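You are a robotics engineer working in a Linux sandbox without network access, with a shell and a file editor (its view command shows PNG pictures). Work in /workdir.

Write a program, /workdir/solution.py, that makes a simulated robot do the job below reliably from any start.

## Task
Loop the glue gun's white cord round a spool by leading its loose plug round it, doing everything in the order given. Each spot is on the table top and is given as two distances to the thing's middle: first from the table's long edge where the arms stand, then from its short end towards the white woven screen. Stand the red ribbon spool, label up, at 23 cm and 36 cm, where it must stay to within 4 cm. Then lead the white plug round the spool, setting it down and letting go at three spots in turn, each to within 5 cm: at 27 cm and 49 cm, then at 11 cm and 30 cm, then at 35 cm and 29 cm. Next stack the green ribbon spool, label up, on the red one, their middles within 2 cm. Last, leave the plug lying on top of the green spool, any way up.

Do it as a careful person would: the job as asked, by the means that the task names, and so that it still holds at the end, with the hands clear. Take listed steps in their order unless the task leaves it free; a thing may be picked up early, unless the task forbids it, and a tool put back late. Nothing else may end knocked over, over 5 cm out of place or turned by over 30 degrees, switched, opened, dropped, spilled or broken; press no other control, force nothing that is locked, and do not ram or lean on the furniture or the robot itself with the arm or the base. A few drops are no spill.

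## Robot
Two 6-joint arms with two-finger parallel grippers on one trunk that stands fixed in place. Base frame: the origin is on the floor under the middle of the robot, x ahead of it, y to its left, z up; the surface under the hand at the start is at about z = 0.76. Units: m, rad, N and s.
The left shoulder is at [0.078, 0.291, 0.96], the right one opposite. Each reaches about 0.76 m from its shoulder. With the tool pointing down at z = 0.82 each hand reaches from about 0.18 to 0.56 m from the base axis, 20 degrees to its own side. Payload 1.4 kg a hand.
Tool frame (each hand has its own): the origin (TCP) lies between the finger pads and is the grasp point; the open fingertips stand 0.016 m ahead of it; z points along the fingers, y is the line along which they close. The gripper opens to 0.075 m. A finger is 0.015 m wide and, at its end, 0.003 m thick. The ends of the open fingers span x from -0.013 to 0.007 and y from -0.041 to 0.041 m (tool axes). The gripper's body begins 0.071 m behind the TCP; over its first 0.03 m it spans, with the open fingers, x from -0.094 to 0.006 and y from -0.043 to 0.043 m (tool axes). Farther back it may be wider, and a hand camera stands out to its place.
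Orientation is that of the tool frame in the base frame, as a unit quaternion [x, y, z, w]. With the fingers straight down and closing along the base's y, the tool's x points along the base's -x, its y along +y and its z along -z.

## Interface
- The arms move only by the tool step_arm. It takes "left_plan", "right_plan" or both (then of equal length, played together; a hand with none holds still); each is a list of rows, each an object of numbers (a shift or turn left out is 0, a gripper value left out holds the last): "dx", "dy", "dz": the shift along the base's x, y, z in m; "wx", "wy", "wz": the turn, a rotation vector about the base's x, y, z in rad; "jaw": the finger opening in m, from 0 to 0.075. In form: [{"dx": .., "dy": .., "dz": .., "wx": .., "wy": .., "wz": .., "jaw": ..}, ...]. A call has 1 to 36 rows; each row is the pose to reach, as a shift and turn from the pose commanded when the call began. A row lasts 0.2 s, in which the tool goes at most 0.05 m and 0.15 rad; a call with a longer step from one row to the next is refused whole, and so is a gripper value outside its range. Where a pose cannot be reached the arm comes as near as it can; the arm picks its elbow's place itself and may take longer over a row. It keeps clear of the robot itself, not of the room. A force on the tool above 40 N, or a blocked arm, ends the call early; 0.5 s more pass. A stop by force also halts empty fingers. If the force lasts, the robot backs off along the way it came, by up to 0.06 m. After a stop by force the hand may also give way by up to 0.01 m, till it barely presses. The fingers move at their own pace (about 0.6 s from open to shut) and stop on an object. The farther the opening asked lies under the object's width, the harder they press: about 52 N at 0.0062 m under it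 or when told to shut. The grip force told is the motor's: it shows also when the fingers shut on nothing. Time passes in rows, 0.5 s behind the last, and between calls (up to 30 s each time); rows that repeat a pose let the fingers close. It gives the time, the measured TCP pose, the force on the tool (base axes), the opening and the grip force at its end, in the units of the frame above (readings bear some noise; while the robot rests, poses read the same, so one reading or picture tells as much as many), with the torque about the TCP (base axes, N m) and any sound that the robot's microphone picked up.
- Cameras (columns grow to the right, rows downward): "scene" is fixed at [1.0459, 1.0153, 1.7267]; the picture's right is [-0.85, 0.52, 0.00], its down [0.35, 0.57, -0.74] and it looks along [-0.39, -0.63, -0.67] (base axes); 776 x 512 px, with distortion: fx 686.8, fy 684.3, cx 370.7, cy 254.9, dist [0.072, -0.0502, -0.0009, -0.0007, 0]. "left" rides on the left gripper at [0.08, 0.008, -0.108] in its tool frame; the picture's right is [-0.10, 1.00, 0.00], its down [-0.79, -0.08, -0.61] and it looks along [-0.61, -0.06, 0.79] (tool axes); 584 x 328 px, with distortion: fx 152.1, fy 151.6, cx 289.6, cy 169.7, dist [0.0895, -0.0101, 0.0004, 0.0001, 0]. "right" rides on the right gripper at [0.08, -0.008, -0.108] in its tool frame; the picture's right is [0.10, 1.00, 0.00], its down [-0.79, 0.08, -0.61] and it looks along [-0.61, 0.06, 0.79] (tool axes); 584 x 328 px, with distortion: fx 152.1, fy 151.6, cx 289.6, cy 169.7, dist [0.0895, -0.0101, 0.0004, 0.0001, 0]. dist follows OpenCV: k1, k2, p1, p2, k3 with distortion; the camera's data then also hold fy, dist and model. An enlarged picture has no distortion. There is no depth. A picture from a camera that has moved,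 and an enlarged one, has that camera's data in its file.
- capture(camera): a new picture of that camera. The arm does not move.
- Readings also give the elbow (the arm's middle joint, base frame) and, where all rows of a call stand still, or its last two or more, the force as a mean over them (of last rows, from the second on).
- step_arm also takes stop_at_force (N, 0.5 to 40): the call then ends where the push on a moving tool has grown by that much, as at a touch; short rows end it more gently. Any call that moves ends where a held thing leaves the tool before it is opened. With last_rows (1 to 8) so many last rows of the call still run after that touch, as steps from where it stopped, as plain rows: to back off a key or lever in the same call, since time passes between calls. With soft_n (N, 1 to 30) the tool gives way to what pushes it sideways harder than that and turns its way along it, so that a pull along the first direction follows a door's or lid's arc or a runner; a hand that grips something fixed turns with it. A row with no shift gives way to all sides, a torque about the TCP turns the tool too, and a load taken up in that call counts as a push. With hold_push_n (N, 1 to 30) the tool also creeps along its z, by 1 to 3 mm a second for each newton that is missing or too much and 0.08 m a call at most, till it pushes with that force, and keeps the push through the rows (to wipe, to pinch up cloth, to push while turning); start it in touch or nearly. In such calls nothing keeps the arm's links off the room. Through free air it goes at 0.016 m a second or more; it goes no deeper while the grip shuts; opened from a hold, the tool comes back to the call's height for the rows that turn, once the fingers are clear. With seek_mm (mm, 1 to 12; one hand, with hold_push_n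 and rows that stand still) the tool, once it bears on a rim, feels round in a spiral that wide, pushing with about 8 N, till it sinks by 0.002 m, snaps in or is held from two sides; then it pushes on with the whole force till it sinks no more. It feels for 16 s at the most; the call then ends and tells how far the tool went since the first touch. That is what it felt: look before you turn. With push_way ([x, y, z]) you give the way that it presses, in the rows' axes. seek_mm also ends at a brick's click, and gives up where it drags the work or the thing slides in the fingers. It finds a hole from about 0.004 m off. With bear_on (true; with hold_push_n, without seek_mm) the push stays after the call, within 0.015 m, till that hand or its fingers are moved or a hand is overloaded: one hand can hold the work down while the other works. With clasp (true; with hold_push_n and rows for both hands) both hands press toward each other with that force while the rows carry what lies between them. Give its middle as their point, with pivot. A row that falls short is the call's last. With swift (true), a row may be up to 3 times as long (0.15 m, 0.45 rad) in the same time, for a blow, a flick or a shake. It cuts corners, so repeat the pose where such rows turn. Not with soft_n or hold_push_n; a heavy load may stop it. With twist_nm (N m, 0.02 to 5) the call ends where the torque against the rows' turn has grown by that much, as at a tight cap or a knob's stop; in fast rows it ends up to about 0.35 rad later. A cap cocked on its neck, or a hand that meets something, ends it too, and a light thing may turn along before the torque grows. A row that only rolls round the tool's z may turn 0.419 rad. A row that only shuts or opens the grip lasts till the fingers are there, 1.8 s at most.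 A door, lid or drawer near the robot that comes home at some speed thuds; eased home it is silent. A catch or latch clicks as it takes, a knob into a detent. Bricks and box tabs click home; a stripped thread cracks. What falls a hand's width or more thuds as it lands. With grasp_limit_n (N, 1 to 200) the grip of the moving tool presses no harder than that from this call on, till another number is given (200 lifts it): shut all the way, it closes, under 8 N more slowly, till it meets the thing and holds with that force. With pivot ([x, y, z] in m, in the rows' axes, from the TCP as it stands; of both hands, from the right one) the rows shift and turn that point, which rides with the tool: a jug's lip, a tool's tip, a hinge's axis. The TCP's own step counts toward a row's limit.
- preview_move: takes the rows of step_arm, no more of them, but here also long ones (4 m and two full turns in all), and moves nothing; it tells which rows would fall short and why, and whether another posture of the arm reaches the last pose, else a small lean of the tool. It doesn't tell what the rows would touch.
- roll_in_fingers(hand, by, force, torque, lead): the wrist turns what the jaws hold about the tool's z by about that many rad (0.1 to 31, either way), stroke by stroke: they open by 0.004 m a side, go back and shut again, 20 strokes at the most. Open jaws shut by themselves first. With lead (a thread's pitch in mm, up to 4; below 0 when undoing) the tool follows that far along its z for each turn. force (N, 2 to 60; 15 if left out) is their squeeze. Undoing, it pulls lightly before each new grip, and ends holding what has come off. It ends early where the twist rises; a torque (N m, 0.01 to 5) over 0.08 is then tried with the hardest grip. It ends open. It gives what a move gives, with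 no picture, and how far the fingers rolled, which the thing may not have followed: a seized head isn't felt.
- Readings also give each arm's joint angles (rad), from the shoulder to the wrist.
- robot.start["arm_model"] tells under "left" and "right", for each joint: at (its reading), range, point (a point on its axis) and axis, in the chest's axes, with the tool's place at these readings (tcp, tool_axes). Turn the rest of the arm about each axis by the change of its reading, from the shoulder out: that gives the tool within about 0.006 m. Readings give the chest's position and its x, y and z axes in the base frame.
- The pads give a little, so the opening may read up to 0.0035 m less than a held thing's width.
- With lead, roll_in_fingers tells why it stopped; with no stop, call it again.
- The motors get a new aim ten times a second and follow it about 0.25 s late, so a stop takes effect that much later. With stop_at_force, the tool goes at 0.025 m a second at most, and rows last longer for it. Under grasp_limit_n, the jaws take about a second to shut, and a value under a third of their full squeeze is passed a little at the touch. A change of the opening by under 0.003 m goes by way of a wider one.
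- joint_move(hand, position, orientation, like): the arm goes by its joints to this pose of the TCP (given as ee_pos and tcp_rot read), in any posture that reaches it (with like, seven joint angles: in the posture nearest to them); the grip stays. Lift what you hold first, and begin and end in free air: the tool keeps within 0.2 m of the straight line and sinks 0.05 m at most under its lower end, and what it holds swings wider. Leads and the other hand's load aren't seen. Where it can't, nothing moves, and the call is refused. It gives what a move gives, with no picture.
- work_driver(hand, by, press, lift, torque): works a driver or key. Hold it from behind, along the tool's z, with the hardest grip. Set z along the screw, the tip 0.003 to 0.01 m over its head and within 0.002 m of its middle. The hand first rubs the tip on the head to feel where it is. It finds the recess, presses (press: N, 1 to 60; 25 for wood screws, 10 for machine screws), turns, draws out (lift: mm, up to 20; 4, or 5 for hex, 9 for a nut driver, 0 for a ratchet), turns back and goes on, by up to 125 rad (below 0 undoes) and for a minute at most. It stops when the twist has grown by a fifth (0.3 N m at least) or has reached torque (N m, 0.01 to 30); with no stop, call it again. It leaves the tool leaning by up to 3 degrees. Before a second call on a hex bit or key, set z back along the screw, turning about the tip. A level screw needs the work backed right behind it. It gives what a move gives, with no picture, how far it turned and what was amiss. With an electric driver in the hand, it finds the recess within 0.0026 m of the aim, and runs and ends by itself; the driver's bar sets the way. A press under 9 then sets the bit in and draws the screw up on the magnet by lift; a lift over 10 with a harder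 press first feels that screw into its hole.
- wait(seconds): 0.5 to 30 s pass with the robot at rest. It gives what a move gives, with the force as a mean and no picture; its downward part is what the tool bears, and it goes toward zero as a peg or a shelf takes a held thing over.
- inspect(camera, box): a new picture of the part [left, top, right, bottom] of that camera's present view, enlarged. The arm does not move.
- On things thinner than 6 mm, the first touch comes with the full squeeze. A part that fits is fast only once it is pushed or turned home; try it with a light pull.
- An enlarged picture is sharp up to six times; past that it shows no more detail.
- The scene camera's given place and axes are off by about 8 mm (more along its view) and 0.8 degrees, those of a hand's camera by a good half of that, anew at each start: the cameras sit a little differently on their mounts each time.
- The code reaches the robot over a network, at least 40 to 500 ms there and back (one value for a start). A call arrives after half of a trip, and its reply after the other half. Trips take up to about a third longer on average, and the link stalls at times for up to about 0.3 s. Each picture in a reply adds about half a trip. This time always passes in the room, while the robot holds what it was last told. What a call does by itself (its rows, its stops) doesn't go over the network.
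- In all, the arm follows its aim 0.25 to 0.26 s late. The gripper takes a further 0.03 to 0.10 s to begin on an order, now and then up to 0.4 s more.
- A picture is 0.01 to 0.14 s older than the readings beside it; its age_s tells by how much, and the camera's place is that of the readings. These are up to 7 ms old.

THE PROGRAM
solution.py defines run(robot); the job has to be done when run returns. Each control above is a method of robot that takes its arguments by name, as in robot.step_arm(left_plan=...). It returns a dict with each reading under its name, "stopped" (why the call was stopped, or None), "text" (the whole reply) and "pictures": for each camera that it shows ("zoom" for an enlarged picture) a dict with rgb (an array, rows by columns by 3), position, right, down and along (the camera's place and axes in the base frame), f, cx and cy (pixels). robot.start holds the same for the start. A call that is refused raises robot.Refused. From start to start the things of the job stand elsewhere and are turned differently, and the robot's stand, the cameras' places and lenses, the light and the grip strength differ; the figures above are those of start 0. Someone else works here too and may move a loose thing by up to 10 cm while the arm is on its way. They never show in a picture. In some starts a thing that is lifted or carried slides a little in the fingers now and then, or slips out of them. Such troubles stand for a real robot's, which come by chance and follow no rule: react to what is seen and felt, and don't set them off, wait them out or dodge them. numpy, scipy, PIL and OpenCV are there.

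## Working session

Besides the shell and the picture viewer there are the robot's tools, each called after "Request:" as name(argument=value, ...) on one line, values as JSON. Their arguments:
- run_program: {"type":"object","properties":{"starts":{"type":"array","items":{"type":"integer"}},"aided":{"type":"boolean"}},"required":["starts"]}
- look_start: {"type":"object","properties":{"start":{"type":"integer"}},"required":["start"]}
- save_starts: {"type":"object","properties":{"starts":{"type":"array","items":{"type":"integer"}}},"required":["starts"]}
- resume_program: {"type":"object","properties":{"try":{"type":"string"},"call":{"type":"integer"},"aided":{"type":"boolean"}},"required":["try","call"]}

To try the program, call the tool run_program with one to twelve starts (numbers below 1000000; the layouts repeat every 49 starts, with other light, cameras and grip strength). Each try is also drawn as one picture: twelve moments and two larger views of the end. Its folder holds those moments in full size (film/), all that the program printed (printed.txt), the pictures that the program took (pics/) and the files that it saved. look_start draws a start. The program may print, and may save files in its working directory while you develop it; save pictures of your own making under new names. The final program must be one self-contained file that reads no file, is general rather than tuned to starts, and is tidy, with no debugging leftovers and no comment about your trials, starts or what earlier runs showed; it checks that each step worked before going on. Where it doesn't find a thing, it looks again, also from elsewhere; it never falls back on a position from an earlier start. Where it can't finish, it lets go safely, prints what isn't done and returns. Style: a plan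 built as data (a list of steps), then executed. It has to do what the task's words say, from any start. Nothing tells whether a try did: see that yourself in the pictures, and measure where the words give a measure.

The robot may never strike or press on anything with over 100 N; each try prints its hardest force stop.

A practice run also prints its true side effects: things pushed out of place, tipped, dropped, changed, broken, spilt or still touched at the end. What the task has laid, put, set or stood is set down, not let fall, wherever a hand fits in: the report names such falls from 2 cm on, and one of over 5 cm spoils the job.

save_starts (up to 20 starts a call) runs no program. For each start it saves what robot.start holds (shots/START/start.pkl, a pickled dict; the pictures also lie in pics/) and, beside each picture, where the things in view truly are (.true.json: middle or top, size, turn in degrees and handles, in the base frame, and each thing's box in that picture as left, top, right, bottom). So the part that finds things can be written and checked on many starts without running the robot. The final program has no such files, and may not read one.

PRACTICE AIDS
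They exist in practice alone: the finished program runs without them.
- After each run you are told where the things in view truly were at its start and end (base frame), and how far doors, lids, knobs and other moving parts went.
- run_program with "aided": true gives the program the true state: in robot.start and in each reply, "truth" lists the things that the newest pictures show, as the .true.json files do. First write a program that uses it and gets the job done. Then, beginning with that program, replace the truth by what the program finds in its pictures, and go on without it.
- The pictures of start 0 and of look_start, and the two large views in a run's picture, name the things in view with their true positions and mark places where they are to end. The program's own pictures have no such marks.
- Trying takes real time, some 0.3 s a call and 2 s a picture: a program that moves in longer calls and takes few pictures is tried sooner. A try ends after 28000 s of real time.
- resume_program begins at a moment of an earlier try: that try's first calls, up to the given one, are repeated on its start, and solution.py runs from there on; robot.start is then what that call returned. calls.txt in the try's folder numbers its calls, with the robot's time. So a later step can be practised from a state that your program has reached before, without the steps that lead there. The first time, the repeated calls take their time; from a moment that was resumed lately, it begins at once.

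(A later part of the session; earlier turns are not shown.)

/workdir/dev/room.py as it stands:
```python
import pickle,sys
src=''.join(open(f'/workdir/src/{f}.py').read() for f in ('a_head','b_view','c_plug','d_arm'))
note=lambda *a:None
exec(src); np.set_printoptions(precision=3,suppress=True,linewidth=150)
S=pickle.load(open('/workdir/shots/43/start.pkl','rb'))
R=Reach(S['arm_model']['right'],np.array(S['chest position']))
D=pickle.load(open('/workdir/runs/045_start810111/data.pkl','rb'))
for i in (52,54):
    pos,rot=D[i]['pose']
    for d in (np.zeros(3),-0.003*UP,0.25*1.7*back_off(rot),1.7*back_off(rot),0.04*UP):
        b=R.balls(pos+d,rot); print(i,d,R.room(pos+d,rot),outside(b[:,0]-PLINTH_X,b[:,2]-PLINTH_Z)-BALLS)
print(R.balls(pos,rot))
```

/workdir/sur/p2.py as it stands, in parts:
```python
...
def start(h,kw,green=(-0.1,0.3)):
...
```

```bash
cd /workdir; sed -i 's/^note=lambda.*/note=lambda *a:None\ndef back_off(rot): return 0.02*UP-0.035*rot[:,2]/' dev/room.py; python3 dev/room.py; sed -n 215,226p runs/045_start810111/calls.txt | cut -c1-400; cat dev/x.py
```

```text
52 [0. 0. 0.] 0.01560368795168296 [0.111 0.091 0.095 0.062 0.11  0.057 0.016 0.124 0.17  0.194 0.215]
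52 [-0.    -0.    -0.003] 0.01414908794523588 [0.111 0.091 0.094 0.061 0.108 0.055 0.014 0.121 0.168 0.192 0.213]
52 [-0.006 -0.004  0.022] 0.026084248524640363 [0.105 0.088 0.1   0.065 0.119 0.066 0.026 0.138 0.188 0.21  0.228]
52 [-0.025 -0.014  0.086] 0.08230995862292154 [0.097 0.1   0.126 0.094 0.158 0.114 0.082 0.187 0.244 0.258 0.265]
52 [0.   0.   0.04] 0.045110184612475436 [0.112 0.099 0.115 0.08  0.136 0.084 0.045 0.157 0.207 0.223 0.234]
54 [0. 0. 0.] 0.010270093678595597 [0.112 0.092 0.088 0.056 0.098 0.048 0.01  0.107 0.15  0.177 0.202]
54 [-0.    -0.    -0.003] 0.010270093678595597 [0.112 0.092 0.087 0.056 0.096 0.047 0.01  0.105 0.147 0.175 0.201]
54 [-0.006 -0.004  0.022] 0.009941291601751862 [0.106 0.085 0.09  0.056 0.104 0.051 0.01  0.119 0.167 0.194 0.217]
54 [-0.025 -0.014  0.086] 0.05961110587972752 [0.09  0.087 0.11  0.077 0.139 0.092 0.06  0.166 0.222 0.242 0.256]
54 [0.   0.   0.04] 0.026792732977049392 [0.112 0.094 0.103 0.069 0.121 0.068 0.027 0.138 0.186 0.207 0.223]
[[ 0.294  0.177  0.787]
 [ 0.289  0.174  0.829]
 [ 0.314  0.187  0.891]
 [ 0.272  0.164  0.864]
 [ 0.277  0.166  0.913]
 [ 0.217  0.133  0.864]
 [ 0.187  0.117  0.843]
 [ 0.258  0.155  0.954]
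 [ 0.246  0.128  1.022]
 [ 0.215  0.057  1.053]
 [ 0.183 -0.016  1.085]]
215 349.7 s step_arm
216 350.8 s step_arm
217 350.9 s inspect
218 355.5 s step_arm
219 356.5 s step_arm
220 357.4 s step_arm
221 358.3 s step_arm
222 358.4 s inspect
223 362.4 s step_arm
224 364.5 s step_arm
225 364.8 s inspect
226 369.1 s step_arm

def rel(j,p): return np.round((np.asarray(p)-_O[0])*100,1)
def pose_text(rot):
    a=Rotation.from_matrix(rot).as_euler('ZXY',degrees=True); return f'{(a[0]+90+180)%360-180:.0f}/{a[1]:.0f}/{a[2]:.0f}'
def note_plug(j,tag,view,p):
    t=_TRUTH.get('plug'); _DATA[-1]['fit']=(tuple(p),tuple(p),0); _DATA[-1]['shift']=view.position-_DATA[-1]['pic']['position']
    note('   '+tag,f'{p.score:.2f}',rel(j,p.centre),pose_text(p.rot),'el%.0f'%np.degrees(np.arcsin(unit(view.position-p.centre)[2])),'|',*([rel(j,t['centre']),(t['yaw']+90+180)%360-180,t['tilt']] if t else []),'i',len(_DATA)-1,'call',j.link.robot.n)
def note_plugs(j,tag,view,ps):
    for p in ps:
        if p is None: note('   '+tag,'none i',len(_DATA)-1)
        else: note_plug(j,tag,view,p)
def note_inhand(j,hand,tag):
    v=hand.look(hand.pose()[0],0.05); pos,rot=hand.pose(); t=_TRUTH.get('plug'); d=_DATA[-1]
    d['tag']='inhand '+tag; d['belief']=tuple(j.plug); d['bias']=hand.bias.copy(); d['shift']=v.position-d['pic']['position']; d['step']=_O[1]; d['spools']=dict(j.spools)
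    if t: note('   INHAND',tag,np.round((np.array(t['centre'])-pos)@rot*100,1),(t['yaw']+270)%360-180,t['tilt'],round(hand.opening(),4),'i',len(_DATA)-1)
def spools_true(j): return [rel(j,np.array(x['centre'])+[0,0,0.017]) for x in _DATA[-1]['truth'] if x['name']=='ribbon spool' and gap(x['centre'],_O[0])<0.4]
def note_spool(j,hand,colour,top):
    T=spools_true(j); m=None if top is None else rel(j,top)
    note('   spool',colour,hand.name[0],m,'%.2f'%measure_spool.best,'err',*([min((m-t for t in T),key=np.linalg.norm).round(1)] if T and top is not None else []),'i',len(_DATA)-1,'call',j.link.robot.n)
def note_foot(j,foot,found):
    note('   FOOT',None if found is None else np.round((found-foot)*100,1),*spools_true(j),'i',len(_DATA)-1)
def note_way(j,hand,i,pose):
    sh,tu=hand.error(*pose); note('   WAY',i,hand.name[0],rel(j,hand.pose()[0]),'off',np.round(sh*100,1),round(np.degrees(tu.magnitude())),hand.opening())
def note_held(j,hand):
    note('   HELD',rel(j,hand.pose()[0]),round(hand.opening(),3)); snap(j,_O[1]+'.h')
def snap(j,tag):
    c=View(j.link.robot.start['pictures']['scene']).project(_O[0]+[0.07,-0.05,0.03]).astype(int); w,h=(150,99)
    c=np.clip(c,[w,h],[776-w,512-h]); r=j.link.robot.inspect(camera='scene',box=[int(c[0]-w),int(c[1]-h),int(c[0]+w),int(c[1]+h)]); _DATA[-1]['tag']=tag
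    t=_TRUTH.get('plug')
    if t: note(tag,'plug',rel(j,t['centre']),(t['yaw']+270)%360-180,t['tilt'],*[rel(j,x['centre']) for x in r['truth'] if x['name']=='ribbon spool'],'call',j.link.robot.n,'t',j.link.reading['time_s'])
_O=[np.zeros(3),'']; _LAST='end'; measure_spool.best=0
def run(robot):
    robot=_Rec(robot); j=Job(robot)
    f=[t for t in robot.start.get('truth',[]) if t['name']=='craft table far end']
    if f: f=f[0]['top']; _O[0]=np.array([f[0]-0.35+0.23,f[1]+0.22-0.36,TABLE_Z])
    note('origin',_O[0])
    try:
        for tag,(name,step,details) in zip('cam table find hand match aside red s1 s2 s3 stacked end'.split(),PLAN):
            _O[1]=tag; note('STEP',name,'call',robot.n); step(j,**details)
            if tag=='table':
                if not f: _O[0]=j.spot(0.23,0.36); note('origin',_O[0])
                note('goal error',rel(j,j.spot(0.23,0.36)))
            if tag=='end': j.clear_hands(); robot.wait(seconds=3)
            if tag in('red','s1','s2','s3','stacked','end'): snap(j,tag)
            if tag==_LAST: break
        note('RESULT done')
    except Unfinished as e: note('UNFINISHED',e); print('UNFINISHED',e); j.clear_hands(); snap(j,'end')
    except Exception: note('CRASH',_tb.format_exc()); print('CRASH')
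    finally: _pickle.dump(_DATA,open('data.pkl','wb'))
```

```bash
cd /workdir; cat dev/h2.py; cat dev/lay5.py; python3 dev/h2.py '04[2-5]*' 2>&1 | tail -60
```

```text
import glob,re,numpy as np
for lo,hi in ((0.018,0.026),(0.026,0.032),(0.032,0.04),(0.04,0.06)):
  n=ch=lost=0; ex=[]
  for f in sorted(glob.glob('/workdir/runs/0[34]*/log.txt')):
    if int(f.split('/')[-2][:3])<30: continue
    t=open(f).read()
    for m in re.finditer(r'INHAND grip [^\n]* (0\.\d+) i \d+\n(.*?)HELD \[[^\]]*\] (\S+)',t,re.S):
        a,b=float(m[1]),float(m[3])
        if lo<=a<hi:
            n+=1
            if b<0.015: lost+=1; ex.append((f.split('/')[-2],a,b))
            elif abs(a-b)>0.004: ch+=1; ex.append((f.split('/')[-2],a,b))
  print(lo,hi,n,'changed',ch,'lost',lost,ex[:14])
import sys,re,glob,numpy as np
np.set_printoptions(precision=1,suppress=True,sign=' ',floatmode='fixed')
V=lambda s:np.array(s.split(),float)
R=[]
pat=sys.argv[1:] or ['02[5-9]*','03*','04*']
for r in sorted(sum([glob.glob('/workdir/runs/'+p) for p in pat],[])):
    try: T=re.sub(r'[ ]+',' ',open(r+'/log.txt').read()).replace('[ ','[').replace(' ]',']')
    except Exception: continue
    if 'STEP lay' not in T or '| [' not in T: continue
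    pre,L=T.split('STEP lay')
    start=V(re.search(r'PLUG \S+ \[.*?\| \[(.*?)\]',pre)[1])
    for k,h in enumerate(re.finditer(r'end\.h plug \[(.*?)\] (\S+) (\S+) (.*) call',L)):
        head=L[:h.start()]; S=[V(x) for x in re.findall(r'\[(.*?)\]',h[4])]
        if not S: continue
        g=max(S,key=lambda s:s[2]); P=V(h[1])
        if P[2]<6: continue
        nxt=re.search(r'FIND.*?\| \[(.*?)\] (\S+) (\S+)',L[h.end():])
        if not nxt: continue
        Q=V(nxt[1]); pull=(start-g)[:2]/np.linalg.norm((start-g)[:2]); yaw=np.radians(float(h[2])); cord=np.array([np.cos(yaw),np.sin(yaw)])
        F=np.array([cord,[-cord[1],cord[0]]])
        fit=re.findall(r'PLUG \S+ \[.*?\] (\S+)/(\S+)/(\S+) ',pre+head)[-1]
        after=[(float(m[1]),m[3]) for m in list(re.finditer(r'(?:FIND|PLUG) (\S+) \[(.*?)\] (\S+) .*?\| \[(.*?)\]',L[h.end():]))[:4] if np.linalg.norm(V(m[2])-V(m[4]))<2.5]
        tcp=V(re.findall(r'HELD \[(.*?)\]',head)[-1]); op=re.findall(r'opening (\S+)',head)[-1]
        ih=re.findall(r'INHAND (\w+) \[(.*?)\] (\S+) (\S+)',head)[-2:]
        n=int(r.split('start')[1])
        R.append(dict(lay=n%49,n=r.split('/')[-1].replace('start','')+'#%d'%k,k=k,held=F@(P-g)[:2],rest=F@(Q-g)[:2],z=Q[2],t0=float(h[3]),t1=float(nxt[3]),pull=F@pull,yaw=float(h[2]),dyaw=(float(nxt[2])-float(h[2])+180)%360-180,
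          tcp=F@(tcp-g)[:2],pitch=float(fit[1]),roll=float(fit[2]),after=max(after)[1].split('/')[1:] if after else ['?','?'],op=float(op),ih=ih,hz=P[2]))
if __name__=='__main__':
  for x in sorted(R,key=lambda x:(x['lay'],x['n'])):
    if x['k']==0 and np.linalg.norm(x['held'])<5:
        print('%2d'%x['lay'],x['n'][:-2].ljust(10),'y%4d'%x['yaw'],'p/r %3d/%4d t%3d'%(x['pitch'],x['roll'],x['t0']),'op%2.0f'%(1e3*x['op']),'held',x['held'],'-> %3s/%4s t%3d dy%4d'%(*x['after'],x['t1'],x['dyaw']),'rest',x['rest'],x['z'],'!'*int(np.linalg.norm(x['rest'])/1.15-1))
0.018 0.026 9 changed 0 lost 0 []
0.026 0.032 326 changed 1 lost 0 [('045_start810013', 0.0312, 0.024)]
0.032 0.04 116 changed 9 lost 3 [('033_start1025', 0.0336, 0.029), ('033_start45678', 0.0398, 0.005), ('039_start600007', 0.0329, 0.0), ('042_start800066', 0.0335, 0.029), ('042_start800164', 0.0333, 0.029), ('043_start800015', 0.0362, 0.007), ('043_start800164', 0.0345, 0.029), ('044_start800066', 0.0343, 0.029), ('045_start810011', 0.0334, 0.029), ('045_start810013', 0.0344, 0.029), ('045_start810017', 0.0342, 0.029), ('045_start810062', 0.035, 0.031)]
0.04 0.06 30 changed 3 lost 2 [('033_start45678', 0.0484, 0.038), ('035_start392041', 0.0433, 0.035), ('043_start800164', 0.049, 0.0), ('044_start800029', 0.0469, 0.021), ('045_start810013', 0.0476, 0.014)]
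```

```bash
cd /workdir; cat src/c_plug.py
```

```text
# The plug's own axes: x across its pins, y along its cord, z from the pins to its back. Origin: its body's middle.
PLUG_HALF, PLUG_ROUND = np.array([0.015, 0.017, 0.011]), 0.006
PIN_PLACE, PIN_RADIUS, PIN_LENGTH = 0.0095, 0.002, 0.019
SLEEVE_RADIUS, SLEEVE_LENGTH, CORD_RADIUS = 0.0042, 0.0155, 0.0019
Plug = namedtuple("Plug", "score centre rot")
PLUG_FAINT, PLUG_SURE = 0.12, 0.24  # the least scores of a plug in one picture and, as a mean, in two
PLUG_CLEAR = 0.32  # a score that is worth another look from near by, if the other side shows nothing

# What a part's outline gains from an edge along it (two layers), pays for its length and gains from a whiter inside.
BODY_WEIGHTS, LEAD_WEIGHTS, PIN_WEIGHTS = np.float32([(1, 1, cost, white, white) for cost, white in
                                                      ((0.48, 0.28), (0.7, 0.68), (0.42, 0.0))])


def plug_rods():
    """The plug as short round rods: middle, direction, radius, length, the two faces they join and weights."""
    rods = []

    def add(a, b, radius, count, weights, faces=np.zeros((2, 3))):
        a, b = np.array(a), np.array(b)
        for part in (np.arange(count) + 0.5) / count:
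            for side in (-1, 1):
                rods.append((a + part * (b - a), side * unit(b - a), radius, np.linalg.norm(b - a) / count, faces, weights))

    core = PLUG_HALF - PLUG_ROUND
    for i in range(3):
        along, u, v = np.roll(np.eye(3), -i, axis=0)
        for faces in np.array([(u, v), (u, -v), (-u, v), (-u, -v)]):
            add((faces.sum(0) - 1.2 * along) * core, (faces.sum(0) + 1.2 * along) * core, PLUG_ROUND, 4, BODY_WEIGHTS, faces)
    root, end = PLUG_HALF[1], PLUG_HALF[1] + SLEEVE_LENGTH
    add((0, root, 0), (0, end, 0), SLEEVE_RADIUS, 3, LEAD_WEIGHTS)
    add((0, end, 0), (0, end + 0.01, 0), CORD_RADIUS, 2, LEAD_WEIGHTS)
    for x in (-PIN_PLACE, PIN_PLACE):
        add((x, 0, -PLUG_HALF[2]), (x, 0, -PLUG_HALF[2] - PIN_LENGTH), PIN_RADIUS, 4, PIN_WEIGHTS)
    return [np.array(part, np.float32) for part in zip(*rods)]


def plug_marks():
    """Points on the body's bare faces and on its rounded creases: place, direction (none on a face), faces."""
    middle, way, radius, _, faces, _ = (part[::4] for part in RODS)
    marks = [(m + r * unit(f.sum(0)), w, f) for m, w, r, f in zip(middle, way, radius, faces) if f.any()]
    for face in np.array([(1, 0, 0), (-1, 0, 0), (0, -1, 0), (0, 0, 1)]):
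        for a, b in np.mgrid[-1:2, -1:2].reshape(2, -1).T:
            inside = 0.8 * (a * np.roll(face, 1) + b * np.roll(face, 2)) * (PLUG_HALF - PLUG_ROUND)
            marks.append((face * PLUG_HALF + inside, np.zeros(3), (face, face)))
    return [np.array(part, np.float32) for part in zip(*marks)]


RODS = plug_rods()
MARKS = plug_marks()


def plug_extent(rot, way):
    """How far plugs so turned reach from their middle in a direction."""
    return (RODS[2] + (way @ rot) @ RODS[0].T).max(-1)


def plug_height(rot, level):
    """How far above a level the middle of plugs so turned rests. On a spool, the sleeve may hang over the rim."""
    bearing = (RODS[0][:, 1] < PLUG_HALF[1]) | (level < TABLE_Z + 0.02)
    return (RODS[2] - rot[..., 2, :] @ RODS[0].T)[..., bearing].max(-1)


def plug_outline(centre, rot, eye):
    """The outline that plugs at these poses show to the eye: points, directions and visible lengths."""
    middle, way, radius, length, faces, _ = RODS
    rot = rot.astype(np.float32)
    sight = unit((eye - centre).astype(np.float32)[:, None] @ rot - middle)
    normal = np.cross(way, sight)
    lengths = length * np.linalg.norm(normal, axis=-1)
    normal = unit(normal + 1e-9)
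    points = middle + radius[:, None] * normal
    lengths *= ((normal * faces[:, 0]).sum(-1) >= 0) & ((normal * faces[:, 1]).sum(-1) >= 0)
    slabs = (np.float32([-1, 1])[:, None, None, None] * np.float32(PLUG_HALF - 0.002) - points) / (sight + 1e-9)
    behind = (slabs.min(0).max(-1) < slabs.max(0).min(-1)) & (slabs.max(0).min(-1) > 0) & ~faces.any((1, 2))
    back = np.swapaxes(rot, 1, 2)
    return centre[:, None] + points @ back, way @ back, lengths * ~behind


class EdgeMap:
    """The sharp edges and the shading of a view, on a plane through a point and square to the line of sight."""

    STEP = 0.0006

    def __init__(self, view, centre, half):
        self.eye, self.half = view.position, round(half / self.STEP)
        sight = unit(centre - self.eye)
        across = unit(np.cross(view.axes[1], sight))
        self.axes = np.array([across, np.cross(sight, across), sight])
        self.focal = np.linalg.norm(centre - self.eye) / self.STEP
        rows, cols = np.mgrid[-self.half:self.half + 1, -self.half:self.half + 1] * self.STEP
        self.points = centre + cols[..., None] * self.axes[0] + rows[..., None] * self.axes[1]
        rgb, shown = view.sample(self.points)
        r, g, b = np.moveaxis(np.log(rgb + 10), 2, 0)
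        green = np.maximum(g - (r + b) / 2 - np.percentile(g - (r + b) / 2, 30) - 0.08, 0)
        tone = np.dstack([(r + g + b) / 3, b - r - 2 * green])
        fine, middle, coarse = (np.array(np.gradient(blur(tone, sigma), axis=(0, 1))) for sigma in (0.9, 2.0, 4.0))
        b, a = fine * np.clip(1 - (fine * coarse).sum(0) / ((fine * fine).sum(0) + 1e-9), 0, 1)
        aa, bb, ab = (a * a).sum(2), (b * b).sum(2), (a * b).sum(2)
        noise = max(2.5 * np.sqrt(np.median((aa + bb)[shown])), 0.003) if shown.any() else 1.0
        norm = np.maximum(aa + bb, 0.8 * ndimage.maximum_filter(aa + bb, 3)) + noise ** 2
        b, a = middle[..., 1] / np.sqrt((middle[..., 1] ** 2).sum(0) + 0.008 ** 2)
        layers = [(aa - bb) / norm, 2 * ab / norm, np.ones_like(norm), a, b]
        self.sharp = blur(np.where(shown[..., None], np.dstack(layers), [0, 0, 0.8, 0, 0]), 0.55)
        self.soft = blur(self.sharp, 1.5) * np.float32([1.4, 1.4, 1, 1.2, 1.2])
        b, a = middle[..., 0]
        norm = a * a + b * b + 0.007 ** 2
        self.shade = np.dstack([(a * a - b * b) / norm, 2 * a * b / norm, 0.5 - (a * a + b * b) / norm])
        self.shade = (self.shade * shown[..., None]).astype(np.float32)

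    def pixels(self, points):
        local = (points - self.eye) @ self.axes.T
        return (local[..., :2] / local[..., 2:] * self.focal + self.half).astype(np.float32)

    def lines(self, points, ways):
        """Pixels of short lines, and their directions in the map."""
        pixels = self.pixels(points)
        return pixels, heading(self.pixels(points + 0.002 * ways) - pixels)

    @staticmethod
    def factors(angle):
        """What turns the map's layers into the evidence for an outline with this direction."""
        return np.stack([-np.cos(2 * angle), -np.sin(2 * angle), -np.ones_like(angle), np.sin(angle), -np.cos(angle)], -1)

    def outline(self, centre, rot):
        """Pixels along the outlines of plugs at these poses, with their directions and their weights."""
        points, ways, lengths = plug_outline(centre, rot, self.eye)
        kept = np.argsort(-lengths, axis=1)[:, :56]
        poses = np.arange(len(kept))[:, None]
        return (*self.lines(points[poses, kept], ways[poses, kept]), lengths[poses, kept, None] / 0.1 * RODS[5][kept])

    def match(self, centre, rot, soft=False):
        """How well the edges and the shading agree with plugs at these poses."""
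        pixels, angle, weights = self.outline(centre, rot)
        found = cv2.remap(self.soft if soft else self.sharp, pixels, None, cv2.INTER_LINEAR)
        score = (found * self.factors(angle) * weights).sum((1, 2))
        place, way, faces = MARKS
        back = np.swapaxes(rot, 1, 2)
        facing = np.einsum("nk,mfk->nmf", (unit(self.eye - centre)[:, None] @ rot)[:, 0], faces).min(-1)
        pixels, angle = self.lines(centre[:, None] + place @ back, way @ back)
        found = cv2.remap(self.shade, pixels, None, cv2.INTER_LINEAR)
        crease = 0.037 * np.clip(facing / 0.3 - 0.5, 0, 1) * (1 + (found[..., :2] * self.factors(angle)[..., :2]).sum(-1))
        face = 0.058 * np.clip(facing / 0.7 - 0.4, 0, 1) * found[..., 2]
        return score + np.where(way.any(1), crease, face).sum(-1)

    def scan(self, centre, rots, within):
        """For each orientation, the best score of the outline alone and its place within a distance of centre."""
        reach = round(within / self.STEP / 2)
        layers = np.moveaxis(self.sharp @ (self.factors(np.float32(np.arange(24) * np.pi / 12)) * BODY_WEIGHTS).T, 2, 0)
        layers = np.array([blur(ndimage.maximum_filter(layer, 3), 1.0)[::2, ::2] for layer in layers])
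        windows = np.lib.stride_tricks.sliding_window_view(layers, (2 * reach + 1,) * 2, (1, 2))
        pixels, angle, weights = self.outline(centre + np.zeros((len(rots), 1)), rots)
        cols, rows = np.moveaxis(np.clip((pixels / 2).round().astype(int) - reach, 0, windows.shape[1] - 1), 2, 0)
        found, step = [], 2 * np.linalg.norm(centre - self.eye) / self.focal
        for kind, row, col, share, rot in zip((angle * 12 / np.pi).round().astype(int) % 24, rows, cols, weights[..., 0], rots):
            score = np.tensordot(share.astype(np.float32), windows[kind, row, col], 1)
            down, right = np.array(np.unravel_index(score.argmax(), score.shape)) - reach
            found.append(Plug(score.max(), centre + step * (right * self.axes[0] + down * self.axes[1]), rot))
        return found


def refine_plug(edges, plug, level, stages):
    """Improve a pose of the plug by ever finer random trials; poses in which it rests on the level are favoured."""
    def score(centres, rots, soft=False):
        lifted = centres[:, 2] - level - plug_height(rots, level)
        strain = (rots[:, 2, 1] / 0.6) ** 2 + (1 - rots[:, 2, 2]) ** 2 + np.minimum((lifted / 0.011) ** 2, 8)
        return edges.match(centres, rots, soft) - 0.02 * strain

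    _, centre, rot = plug
    spread = np.array([0.0012, 0.0012, min(0.055 * edges.focal * edges.STEP, 0.01), 0.17, 0.17, 0.17])
    for stage in stages:
        steps = np.random.default_rng(stage).standard_normal((80, 6)) * spread * 0.92 ** stage
        frame = np.array([*edges.axes[:2], unit(centre - edges.eye)])
        scores = score(centre + steps[:, :3] @ frame, Rotation.from_rotvec(steps[:, 3:]).as_matrix() @ rot, stage < 6)
        step = steps[np.argsort(-scores)[:6]].mean(0)
        centre, rot = centre + step[:3] @ frame, Rotation.from_rotvec(step[3:]).as_matrix() @ rot
    return Plug(score(centre[None], rot[None])[0], centre, rot)


def best_apart(plugs, count):
    """The best of these poses, leaving out those that are much like a better one."""
    kept = []
    for plug in sorted(plugs, key=lambda plug: -plug.score):
        if len(kept) < count and all(gap(plug.centre, o.centre) > 0.01 or np.trace(plug.rot.T @ o.rot) < 2.65 for o in kept):
            kept.append(plug)
    return kept


def find_plug(view, guess, within, level):
    """The likeliest poses of a plug that rests on a level within a distance of the guess."""
    pitches = (-50, -20, 0, 20, 45) if level < TABLE_Z + 0.02 else (-80, -50, -20, 0, 20, 45)
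    angles = grid(np.arange(0, 360, 12), pitches, (0, -20, 20, -45, 45, -65, 65, -90, 90, -125, 125, 180))
    rots = Rotation.from_euler("ZXY", np.transpose(angles), degrees=True).as_matrix()
    doubt, centre = np.array([within / 2, within / 2, 0.008]), guess
    for within, rots, sizes in ((within, rots[::3], [1.0]), (0.012, rots, [0.9, 1.0, 1.1])):
        centre = view.nearest(centre, at_height(guess, level + 0.026), doubt)
        edges = EdgeMap(view, centre, within + 0.055)
        starts = [plug for size in sizes for plug in edges.scan(edges.eye + (centre - edges.eye) / size, rots, within)]
        if len(sizes) == 1:
            starts = [plug._replace(centre=view.nearest(plug.centre, at_height(guess, level + 0.026), doubt)) for plug in starts]
        found = best_apart([refine_plug(edges, plug, level, range(0, 10, 2)) for plug in best_apart(starts, 16)], 4)
        centre = found[0].centre
    found = best_apart([refine_plug(edges, plug, level, range(2, 18)) for plug in found], 4)
    twins = [found[0]._replace(rot=found[0].rot @ twin) for twin in Rotation.create_group("O").as_matrix()]
    twins = best_apart([refine_plug(edges, plug, level, (5, 8, 11)) for plug in twins], 3)
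    found += [refine_plug(edges, plug, level, range(2, 18)) for plug in twins]
    return best_apart(found, 3)


def track_plug(view, plug, within, level):
    """The pose of a plug that is turned about as given and lies within a distance of the given place."""
    edges = EdgeMap(view, plug.centre, within + 0.055)
    rots = Rotation.from_rotvec(0.17 * np.r_[np.zeros((1, 3)), np.eye(3), -np.eye(3)]).as_matrix() @ plug.rot
    starts = [start for size in (0.9, 1.0, 1.1) for start in edges.scan(edges.eye + (plug.centre - edges.eye) / size, rots, within)]
    return best_apart([refine_plug(edges, start, level, range(4, 18)) for start in best_apart(starts, 4)], 1)[0]


def agreed_plug(views, found, level, rim):
    """The pose that suits two views best, given the poses found in each; None if they agree on none.

    Its score is the lower, the farther the lines of sight cross from where a plug on this level would be.
    Where they cross well above that, it may be propped on its cord against a spool whose top is as high as rim.
    """
    pairs = [(plug, track_plug(views[1], plug, 0.03, level)) for plug in found[0]]
    pairs += [(track_plug(views[0], plug, 0.03, level), plug) for plug in found[1]]
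    pairs = [(a, b) for a, b in pairs if min(a.score, b.score) > PLUG_FAINT and angle_between(a.rot, b.rot) < 0.5]
    pair = max(pairs, key=lambda pair: pair[0].score + pair[1].score, default=None)
    if pair is None or pair[0].score + pair[1].score < 2 * PLUG_SURE:
        return None
    scores, centres, rots = map(np.array, zip(*pair))
    rot = Rotation.from_matrix(rots).mean(scores).as_matrix()
    eyes = np.array([view.position for view in views])
    sights = centres - eyes
    crossing = eyes + sights * np.linalg.lstsq(sights.T * [1, -1], eyes[1] - eyes[0], rcond=None)[0][:, None]
    resting, seen = level + plug_height(rot, level), np.array([crossing[:, 2].mean(), centres[:, 2].mean()])
    height = resting if (abs(seen - resting) < 0.016).any() else np.median([resting, *seen])
    note("     heights", *np.round((np.array([crossing[:, 2].mean(), *centres[:, 2]]) - resting) * 1000), "miss", np.linalg.norm(crossing[0] - crossing[1]), scores)
    score = scores.mean() - 10 * max(abs(seen[0] - resting) - 0.015, 0.0)
    if resting + 0.028 < seen[0] < rim + 0.03:
        height, score = seen[0], scores.mean() - 0.13
    centre = (eyes + sights * (height - eyes[:, 2:]) / sights[:, 2:]).mean(0)
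    return Plug(score, centre, rot) if score > PLUG_FAINT else None
```

```bash
cd /workdir; cat > dev/h3.py <<'E'
import glob,re,sys,numpy as np
for f in sorted(glob.glob('/workdir/runs/0[34]*/log.txt')):
    if int(f.split('/')[-2][:3])<int(sys.argv[1]): continue
    t=open(f).read()
    for m in re.finditer(r'INHAND grip (\[[^\n]*) (0\.\d+) i \d+\n(.*?)HELD \[[^\]]*\] (\S+)',t,re.S):
        a,b=float(m[2]),float(m[4])
        if a>0.04:
            fit=re.findall(r'PLUG \S+ \[.*?\] (\S+)/(\S+)/(\S+) ',t[:m.start()])[-1]
            step=re.findall(r'STEP (.*) call',t[:m.start()])[-1][-12:]
            n=f.split('/')[-2]; print(n,int(n.split('start')[1])%49,step,fit,m[1],a,b,re.findall(r'INHAND over (.*) i',m[3]))
E
python3 dev/h3.py 30
```

```text
031_start10 10 e first spot ('23', '-11', '-63') [-0.3 -0.5  0.6] 49.0 65 0.0465 0.046 ['[-0.2 -0.2  0.6] 47.0 65 0.0465']
032_start300 6 e third spot ('-17', '-8', '-87') [-0.   0.2  0.5] 63.0 89 0.0405 0.04 ['[-0.   0.4  0.5] 58.0 89 0.0403']
032_start300 6 e third spot ('-20', '0', '-72') [-0.5  0.4  0.5] 27.0 86 0.0408 0.04 ['[-0.5  0.1  0.5] 13.0 87 0.0405']
033_start45678 10  second spot ('20', '-13', '-65') [-0.1 -0.8  0.7] 49.0 65 0.0462 0.046 ['[-0.1 -0.4  0.8] 28.0 66 0.0462']
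033_start45678 10  green spool ('10', '-9', '-68') [0.  0.1 1. ] 31.0 70 0.0484 0.038 ['[ 0.1 -0.7  2.3] 9.0 49 0.0387']
033_start67890 25  second spot ('-156', '-18', '-43') [-0.   0.5  0.1] -142.0 44 0.0451 0.045 ['[0.2 0.5 0. ] -149.0 43 0.0451']
033_start67890 25 e third spot ('-164', '-18', '-39') [-0.2  0.   0. ] -147.0 43 0.0444 0.044 ['[-0.3  0.2  0.1] -156.0 42 0.0442']
034_start45678 10  second spot ('20', '-14', '-65') [-0.3 -0.8  0.8] 49.0 65 0.0462 0.046 ['[-0.2 -0.5  1. ] 28.0 66 0.0462']
035_start245030 30 e first spot ('82', '7', '0') [-0.3 -0.1  0. ] 85.0 3 0.0431 0.042 ['[-0.  -0.1  0.7] 46.0 17 0.0428']
035_start392041 41  second spot ('22', '-27', '-41') [ 0.3 -0.2  0.5] 39.0 44 0.0433 0.035 ['[ 0.2 -0.   0.6] 39.0 44 0.0433']
038_start600003 47 e third spot ('-66', '-23', '55') [0.2 0.5 0.2] -94.0 60 0.0469 0.047 ['[0.2 0.4 0.4] -95.0 61 0.0469']
038_start600003 47  green spool ('-65', '-24', '54') [ 1.   0.7 -0.4] -94.0 58 0.0466 0.047 ['[ 0.9  0.5 -0.4] -103.0 59 0.0466']
039_start700024 10  second spot ('19', '-12', '-66') [-0.5 -0.7  0.8] 49.0 65 0.0462 0.046 ['[-0.4 -0.4  1. ] 28.0 66 0.0462']
041_start800017 43  green spool ('4', '-19', '-50') [ 0.1 -1.1  0.8] 34.0 54 0.0496 0.049 ['[ 0.2 -0.9  0.7] 63.0 46 0.0496']
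041_start800066 43  green spool ('11', '-16', '-53') [-0.1 -1.   1. ] 42.0 56 0.0473 0.046 ['[-0.3 -0.8  0.9] 58.0 43 0.046']
042_start800017 43 e third spot ('5', '-18', '-49') [ 0.1 -1.   0.7] 32.0 53 0.0463 0.046 ['[ 0.1 -1.   0.5] 33.0 53 0.0463']
042_start800017 43  green spool ('3', '-19', '-50') [ 0.  -0.9  0.9] 32.0 53 0.0496 0.049 ['[ 0.2 -1.   0.6] 72.0 44 0.0494']
042_start800115 43  green spool ('4', '-20', '-49') [ 0.  -1.3  0.8] 38.0 53 0.0496 0.05 ['[ 0.1 -1.   0.5] 72.0 50 0.0496']
043_start800164 43 e third spot ('5', '-16', '-43') [-0.8 -1.2  0.8] 27.0 50 0.0461 0.046 ['[-0.8 -1.1  0.9] 25.0 50 0.0458']
043_start800164 43 e third spot ('5', '-16', '-46') [-0.3 -1.1  0.6] 28.0 50 0.0455 0.045 ['[-0.2 -1.1  0.9] 27.0 50 0.0455']
043_start800164 43  green spool ('4', '-19', '-46') [-0.3 -1.3  1. ] 31.0 50 0.049 0.0 []
044_start800029 6  second spot ('18', '-18', '-55') [0.1 0.1 0.7] 46.0 61 0.0469 0.021 ['[ 1.1 -0.6  2.8] 42.0 84 0.021']
044_start800033 10 e first spot ('19', '-17', '-65') [-0.3 -0.8  0.6] 48.0 65 0.0462 0.046 ['[-0.3 -0.5  0.5] 47.0 65 0.0462']
044_start800033 10  second spot ('19', '-12', '-65') [-0.7 -0.7  0.7] 49.0 66 0.0462 0.046 ['[-0.7 -0.4  0.8] 27.0 67 0.0462']
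045_start810013 43  green spool ('4', '-18', '-43') [-1.1 -1.   1.6] 35.0 45 0.0476 0.014 []
045_start810062 43  green spool ('13', '-16', '-53') [-0.1 -1.   0.9] 45.0 56 0.0478 0.048 ['[-0.1 -0.9  0.8] 62.0 43 0.0478']
```

```bash
cd /workdir; sed -n '/STEP lay/,$p' runs/045_start810013/log.txt | cut -c1-200; grep -h "on top?" runs/04[2-5]*/log.txt | cut -c1-120
```

```text
STEP lay the plug on the green spool call 344
  plan left 0.8311 [-23. -23. -11.  -0.]
  plan right 3.6417 [-40.  46.  34.  -0.]
   spool green l [-0.5  1.7  7.4] 1.33 err [0.  0.1 0.6] i 76 call 347
   TRACK 0.42 [11.3  6.3  2.6] 10/-18/-43 el42 | [9.7 5.3 2. ] 28.0 47 i 77 call 350
  down 0.0012 -0.0166 r 0.5136 [12.2  3.6  1.9  2.1  4.1  1.8  0.5  0.6]
   TRACK 0.52 [10.   6.5  3.1] 7/-25/-41 el27 | [9.7 5.3 2. ] 28.0 47 i 78 call 361
  opening 0.0476 [-0.0134  0.0026 -0.0033] level 0.0059
   INHAND grip [-1.1 -1.   1.6] 35.0 45 0.0476 i 79
   STOP step_arm stopped in row 9 (left hand): the held thing left the tool; the commanded pose is now the measured one
   WAY 0 l [10.   6.  18.3] off [ 0.1 -0.2  0.9] 2 0.014
   HELD [10.   6.  18.3] 0.014
end.h plug [13.6  6.8  2. ] 33.0 50 [-0.9  1.9  1.7] [-0.5  1.6  5.1] call 370 t 565.8
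   spool green l [-0.2  1.4  7.2] 1.20 err [ 0.3 -0.2  0.4] i 81 call 375
   spool green l [-1.1  2.2  8.3] 1.27 err [-0.6  0.6  1.5] i 82 call 378
   FOOT [ 0.1 -0.2  0. ] [-0.9  1.9  3.4] [-0.5  1.6  6.8] i 83
   FIND 0.77 [14.5  7.4  2.6] 9/-20/-52 el70 | [13.6  6.8  2. ] 33.0 50 i 84 call 382
     heights 16.0 0.0 -5.0 miss 0.0004 [0.7856 0.5923]
   PLUG 0.67 [14.9  7.9  2.7] 8/-17/-47 el56 | [13.6  6.8  2. ] 33.0 50 i 85 call 385
   spool green l None 0.56 err i 86 call 386
   spool green l None 0.56 err i 86 call 386
   spool green l None 0.56 err i 87 call 387
   spool green l None 0.56 err i 87 call 387
   spool green l [-0.4  1.6  6.8] 1.21 err [0.1 0.  0. ] i 90 call 392
   spool green l [-0.1  1.7  7.1] 1.20 err [0.4 0.1 0.3] i 91 call 394
  on top? [ 0.15    0.0625 -0.044 ] 0.76 True 0.0
  plan left 0.5905 [-34. -17. -11.  -0.]
  plan right 3.318 [-57.  46.  -6.  -0.]
   spool green l [-1.   1.6  7.9] 1.26 err [-0.5  0.   1.1] i 93 call 398
   TRACK 0.40 [16.8  7.6  2.2] 12/-18/-46 el32 | [13.6  6.8  2. ] 33.0 50 i 94 call 401
  down 0.0056 -0.0194 r 0.5568 [12.   5.8  2.3  1.8  1.3  0.4  0.6]
   TRACK 0.42 [14.7  7.8  3.1] 17/-19/-43 el17 | [13.6  6.8  2. ] 33.0 50 i 95 call 412
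  opening 0.0312 [-0.006   0.0009 -0.003 ] level 0.0099
   INHAND grip [ 2.3 -1.3  0.4] 43.0 61 0.0312 i 96
   WAY 0 l [14.9  7.  21. ] off [ 0.1 -0.  -0.7] 1 0.0264
   WAY 1 l [13.7  7.7 18.4] off [0.1 0.1 0.9] 1 0.0264
   WAY 2 l [-8.1  4.8 22.4] off [-0.3  0.3 -0.1] 1 0.0264
   WAY 3 l [-2.1  2.  13.6] off [ 0.3 -0.1 -0.3] 0 0.026
   WAY 4 l [-1.7  1.7 13.2] off [-0.2  0.2 -0.8] 1 0.026
   INHAND over [ 2.4 -1.2  0.4] 41.0 59 0.0248 i 97
  down -0.0037 -0.0128 r 0.407 [11.8  8.3  5.2  3.3  4.5  2.3  0.2]
   HELD [-1.9  1.8 10.3] 0.024
end.h plug [-3.6  0.4  8.5] 40.0 60 [-0.9  1.9  1.7] [-0.4  1.6  5.1] call 433 t 652.6
   spool green l [-0.1  1.7  7.2] 0.81 err [0.4 0.  0.4] i 99 call 439
   spool green l [-1.4  2.4  8.6] 0.84 err [-0.9  0.7  1.8] i 100 call 442
   FOOT [ 0.4 -0.2  0. ] [-0.9  1.9  3.4] [-0.5  1.7  6.8] i 101
   FIND 0.45 [-1.9 -2.   5.3] 48/2/-14 el58 | [-3.3 -0.6  7.1] 44.0 6 i 102 call 446
   FIND 0.46 [-2.4 -0.3  7.7] 47/2/-1 el59 | [-3.3 -0.6  7.1] 44.0 6 i 102 call 446
     heights 34.0 47.0 14.0 miss 0.0029 [0.5255 0.5756]
     heights -52.0 -38.0 -73.0 miss 0.003 [0.4605 0.4976]
   PLUG 0.42 [-2.3 -1.   6.3] 44/-6/1 el63 | [-3.3 -0.6  7.1] 44.0 6 i 103 call 449
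   PLUG none i 103
   spool green l [-0.7  1.   6.9] 0.80 err [-0.2 -0.7  0.1] i 104 call 450
  on top? [-0.0163 -0.0202 -0.0059] 0.7936 True 0.2826
end plug [-3.3 -0.6  7.1] 44.0 6 [-0.9  1.9  1.7] [-0.5  1.7  5.1] call 455 t 697.7
RESULT done
  on top? [ 0.0019 -0.0057  0.0007] 0.8117 True 0.5549
  on top? [0.0023 0.0031 0.0315] 0.8357 True 0.4861
  on top? [0.0157 0.0113 0.0328] 0.8407 True 0.2478
  on top? [0.0167 0.0278 0.0291] 0.8443 True 0.0095
  on top? [ 0.0122 -0.0081  0.0358] 0.8433 True 0.2654
  on top? [0.0227 0.0058 0.0296] 0.8403 True 0.1371
  on top? [0.0146 0.0007 0.0123] 0.8119 True 0.1752
  on top? [ 0.0519  0.0335 -0.0286] 0.76 True 0.0
  on top? [ 0.0172 -0.0116  0.0297] 0.8343 True 0.1911
  on top? [0.0149 0.0166 0.0178] 0.8249 True 0.0955
  on top? [-0.0068  0.0166  0.0263] 0.8336 False 0.0
  on top? [-0.0028 -0.0151  0.0328] 0.8411 True 0.5749
  on top? [ 0.1582  0.0815 -0.0447] 0.76 True 0.0
  on top? [-0.0175 -0.0061  0.0236] 0.8267 True 0.5704
  on top? [-0.0061  0.0144  0.0277] 0.8322 False 0.0
  on top? [-0.0012  0.0066  0.0298] 0.8359 True 0.5287
  on top? [0.0218 0.0092 0.0184] 0.8239 True 0.1522
  on top? [0.0198 0.0143 0.0162] 0.8243 True 0.174
  on top? [0.0201 0.0019 0.0255] 0.8314 False 0.0
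  on top? [0.0048 0.0068 0.0137] 0.8216 True 0.4291
  on top? [ 0.0278 -0.0202  0.0319] 0.8345 True 0.0368
  on top? [0.0025 0.0001 0.0287] 0.834 True 0.5026
  on top? [-0.0269 -0.0129  0.0083] 0.8049 True 0.3721
  on top? [-0.0287 -0.0124  0.0095] 0.8058 True 0.3693
  on top? [-0.0212  0.0042  0.0338] 0.8359 True 0.6681
  on top? [0.0174 0.0121 0.0297] 0.8387 True 0.2385
  on top? [0.0129 0.0112 0.0233] 0.8195 False 0.0
  on top? [ 0.0166  0.0962 -0.0364] 0.7739 False 0.0
  on top? [0.0124 0.0171 0.0144] 0.8227 True 0.2293
  on top? [-0.0023  0.0028  0.0365] 0.8394 True 0.5078
  on top? [-0.      0.0023  0.0146] 0.8123 True 0.3749
  on top? [ 0.15    0.0625 -0.044 ] 0.76 True 0.0
  on top? [-0.0163 -0.0202 -0.0059] 0.7936 True 0.2826
  on top? [ 0.0129 -0.0123  0.0278] 0.8338 True 0.3352
  on top? [-0.0038 -0.0013  0.0028] 0.8121 True 0.6307
  on top? [0.0223 0.005  0.0031] 0.8096 True 0.1343
  on top? [0.0198 0.024  0.0315] 0.8418 True 0.018
  on top? [ 0.0001 -0.0033  0.0373] 0.8392 True 0.6336
  on top? [0.0105 0.0021 0.0333] 0.834 True 0.3074
  on top? [ 0.0036 -0.0084 -0.0023] 0.808 True 0.5142
```

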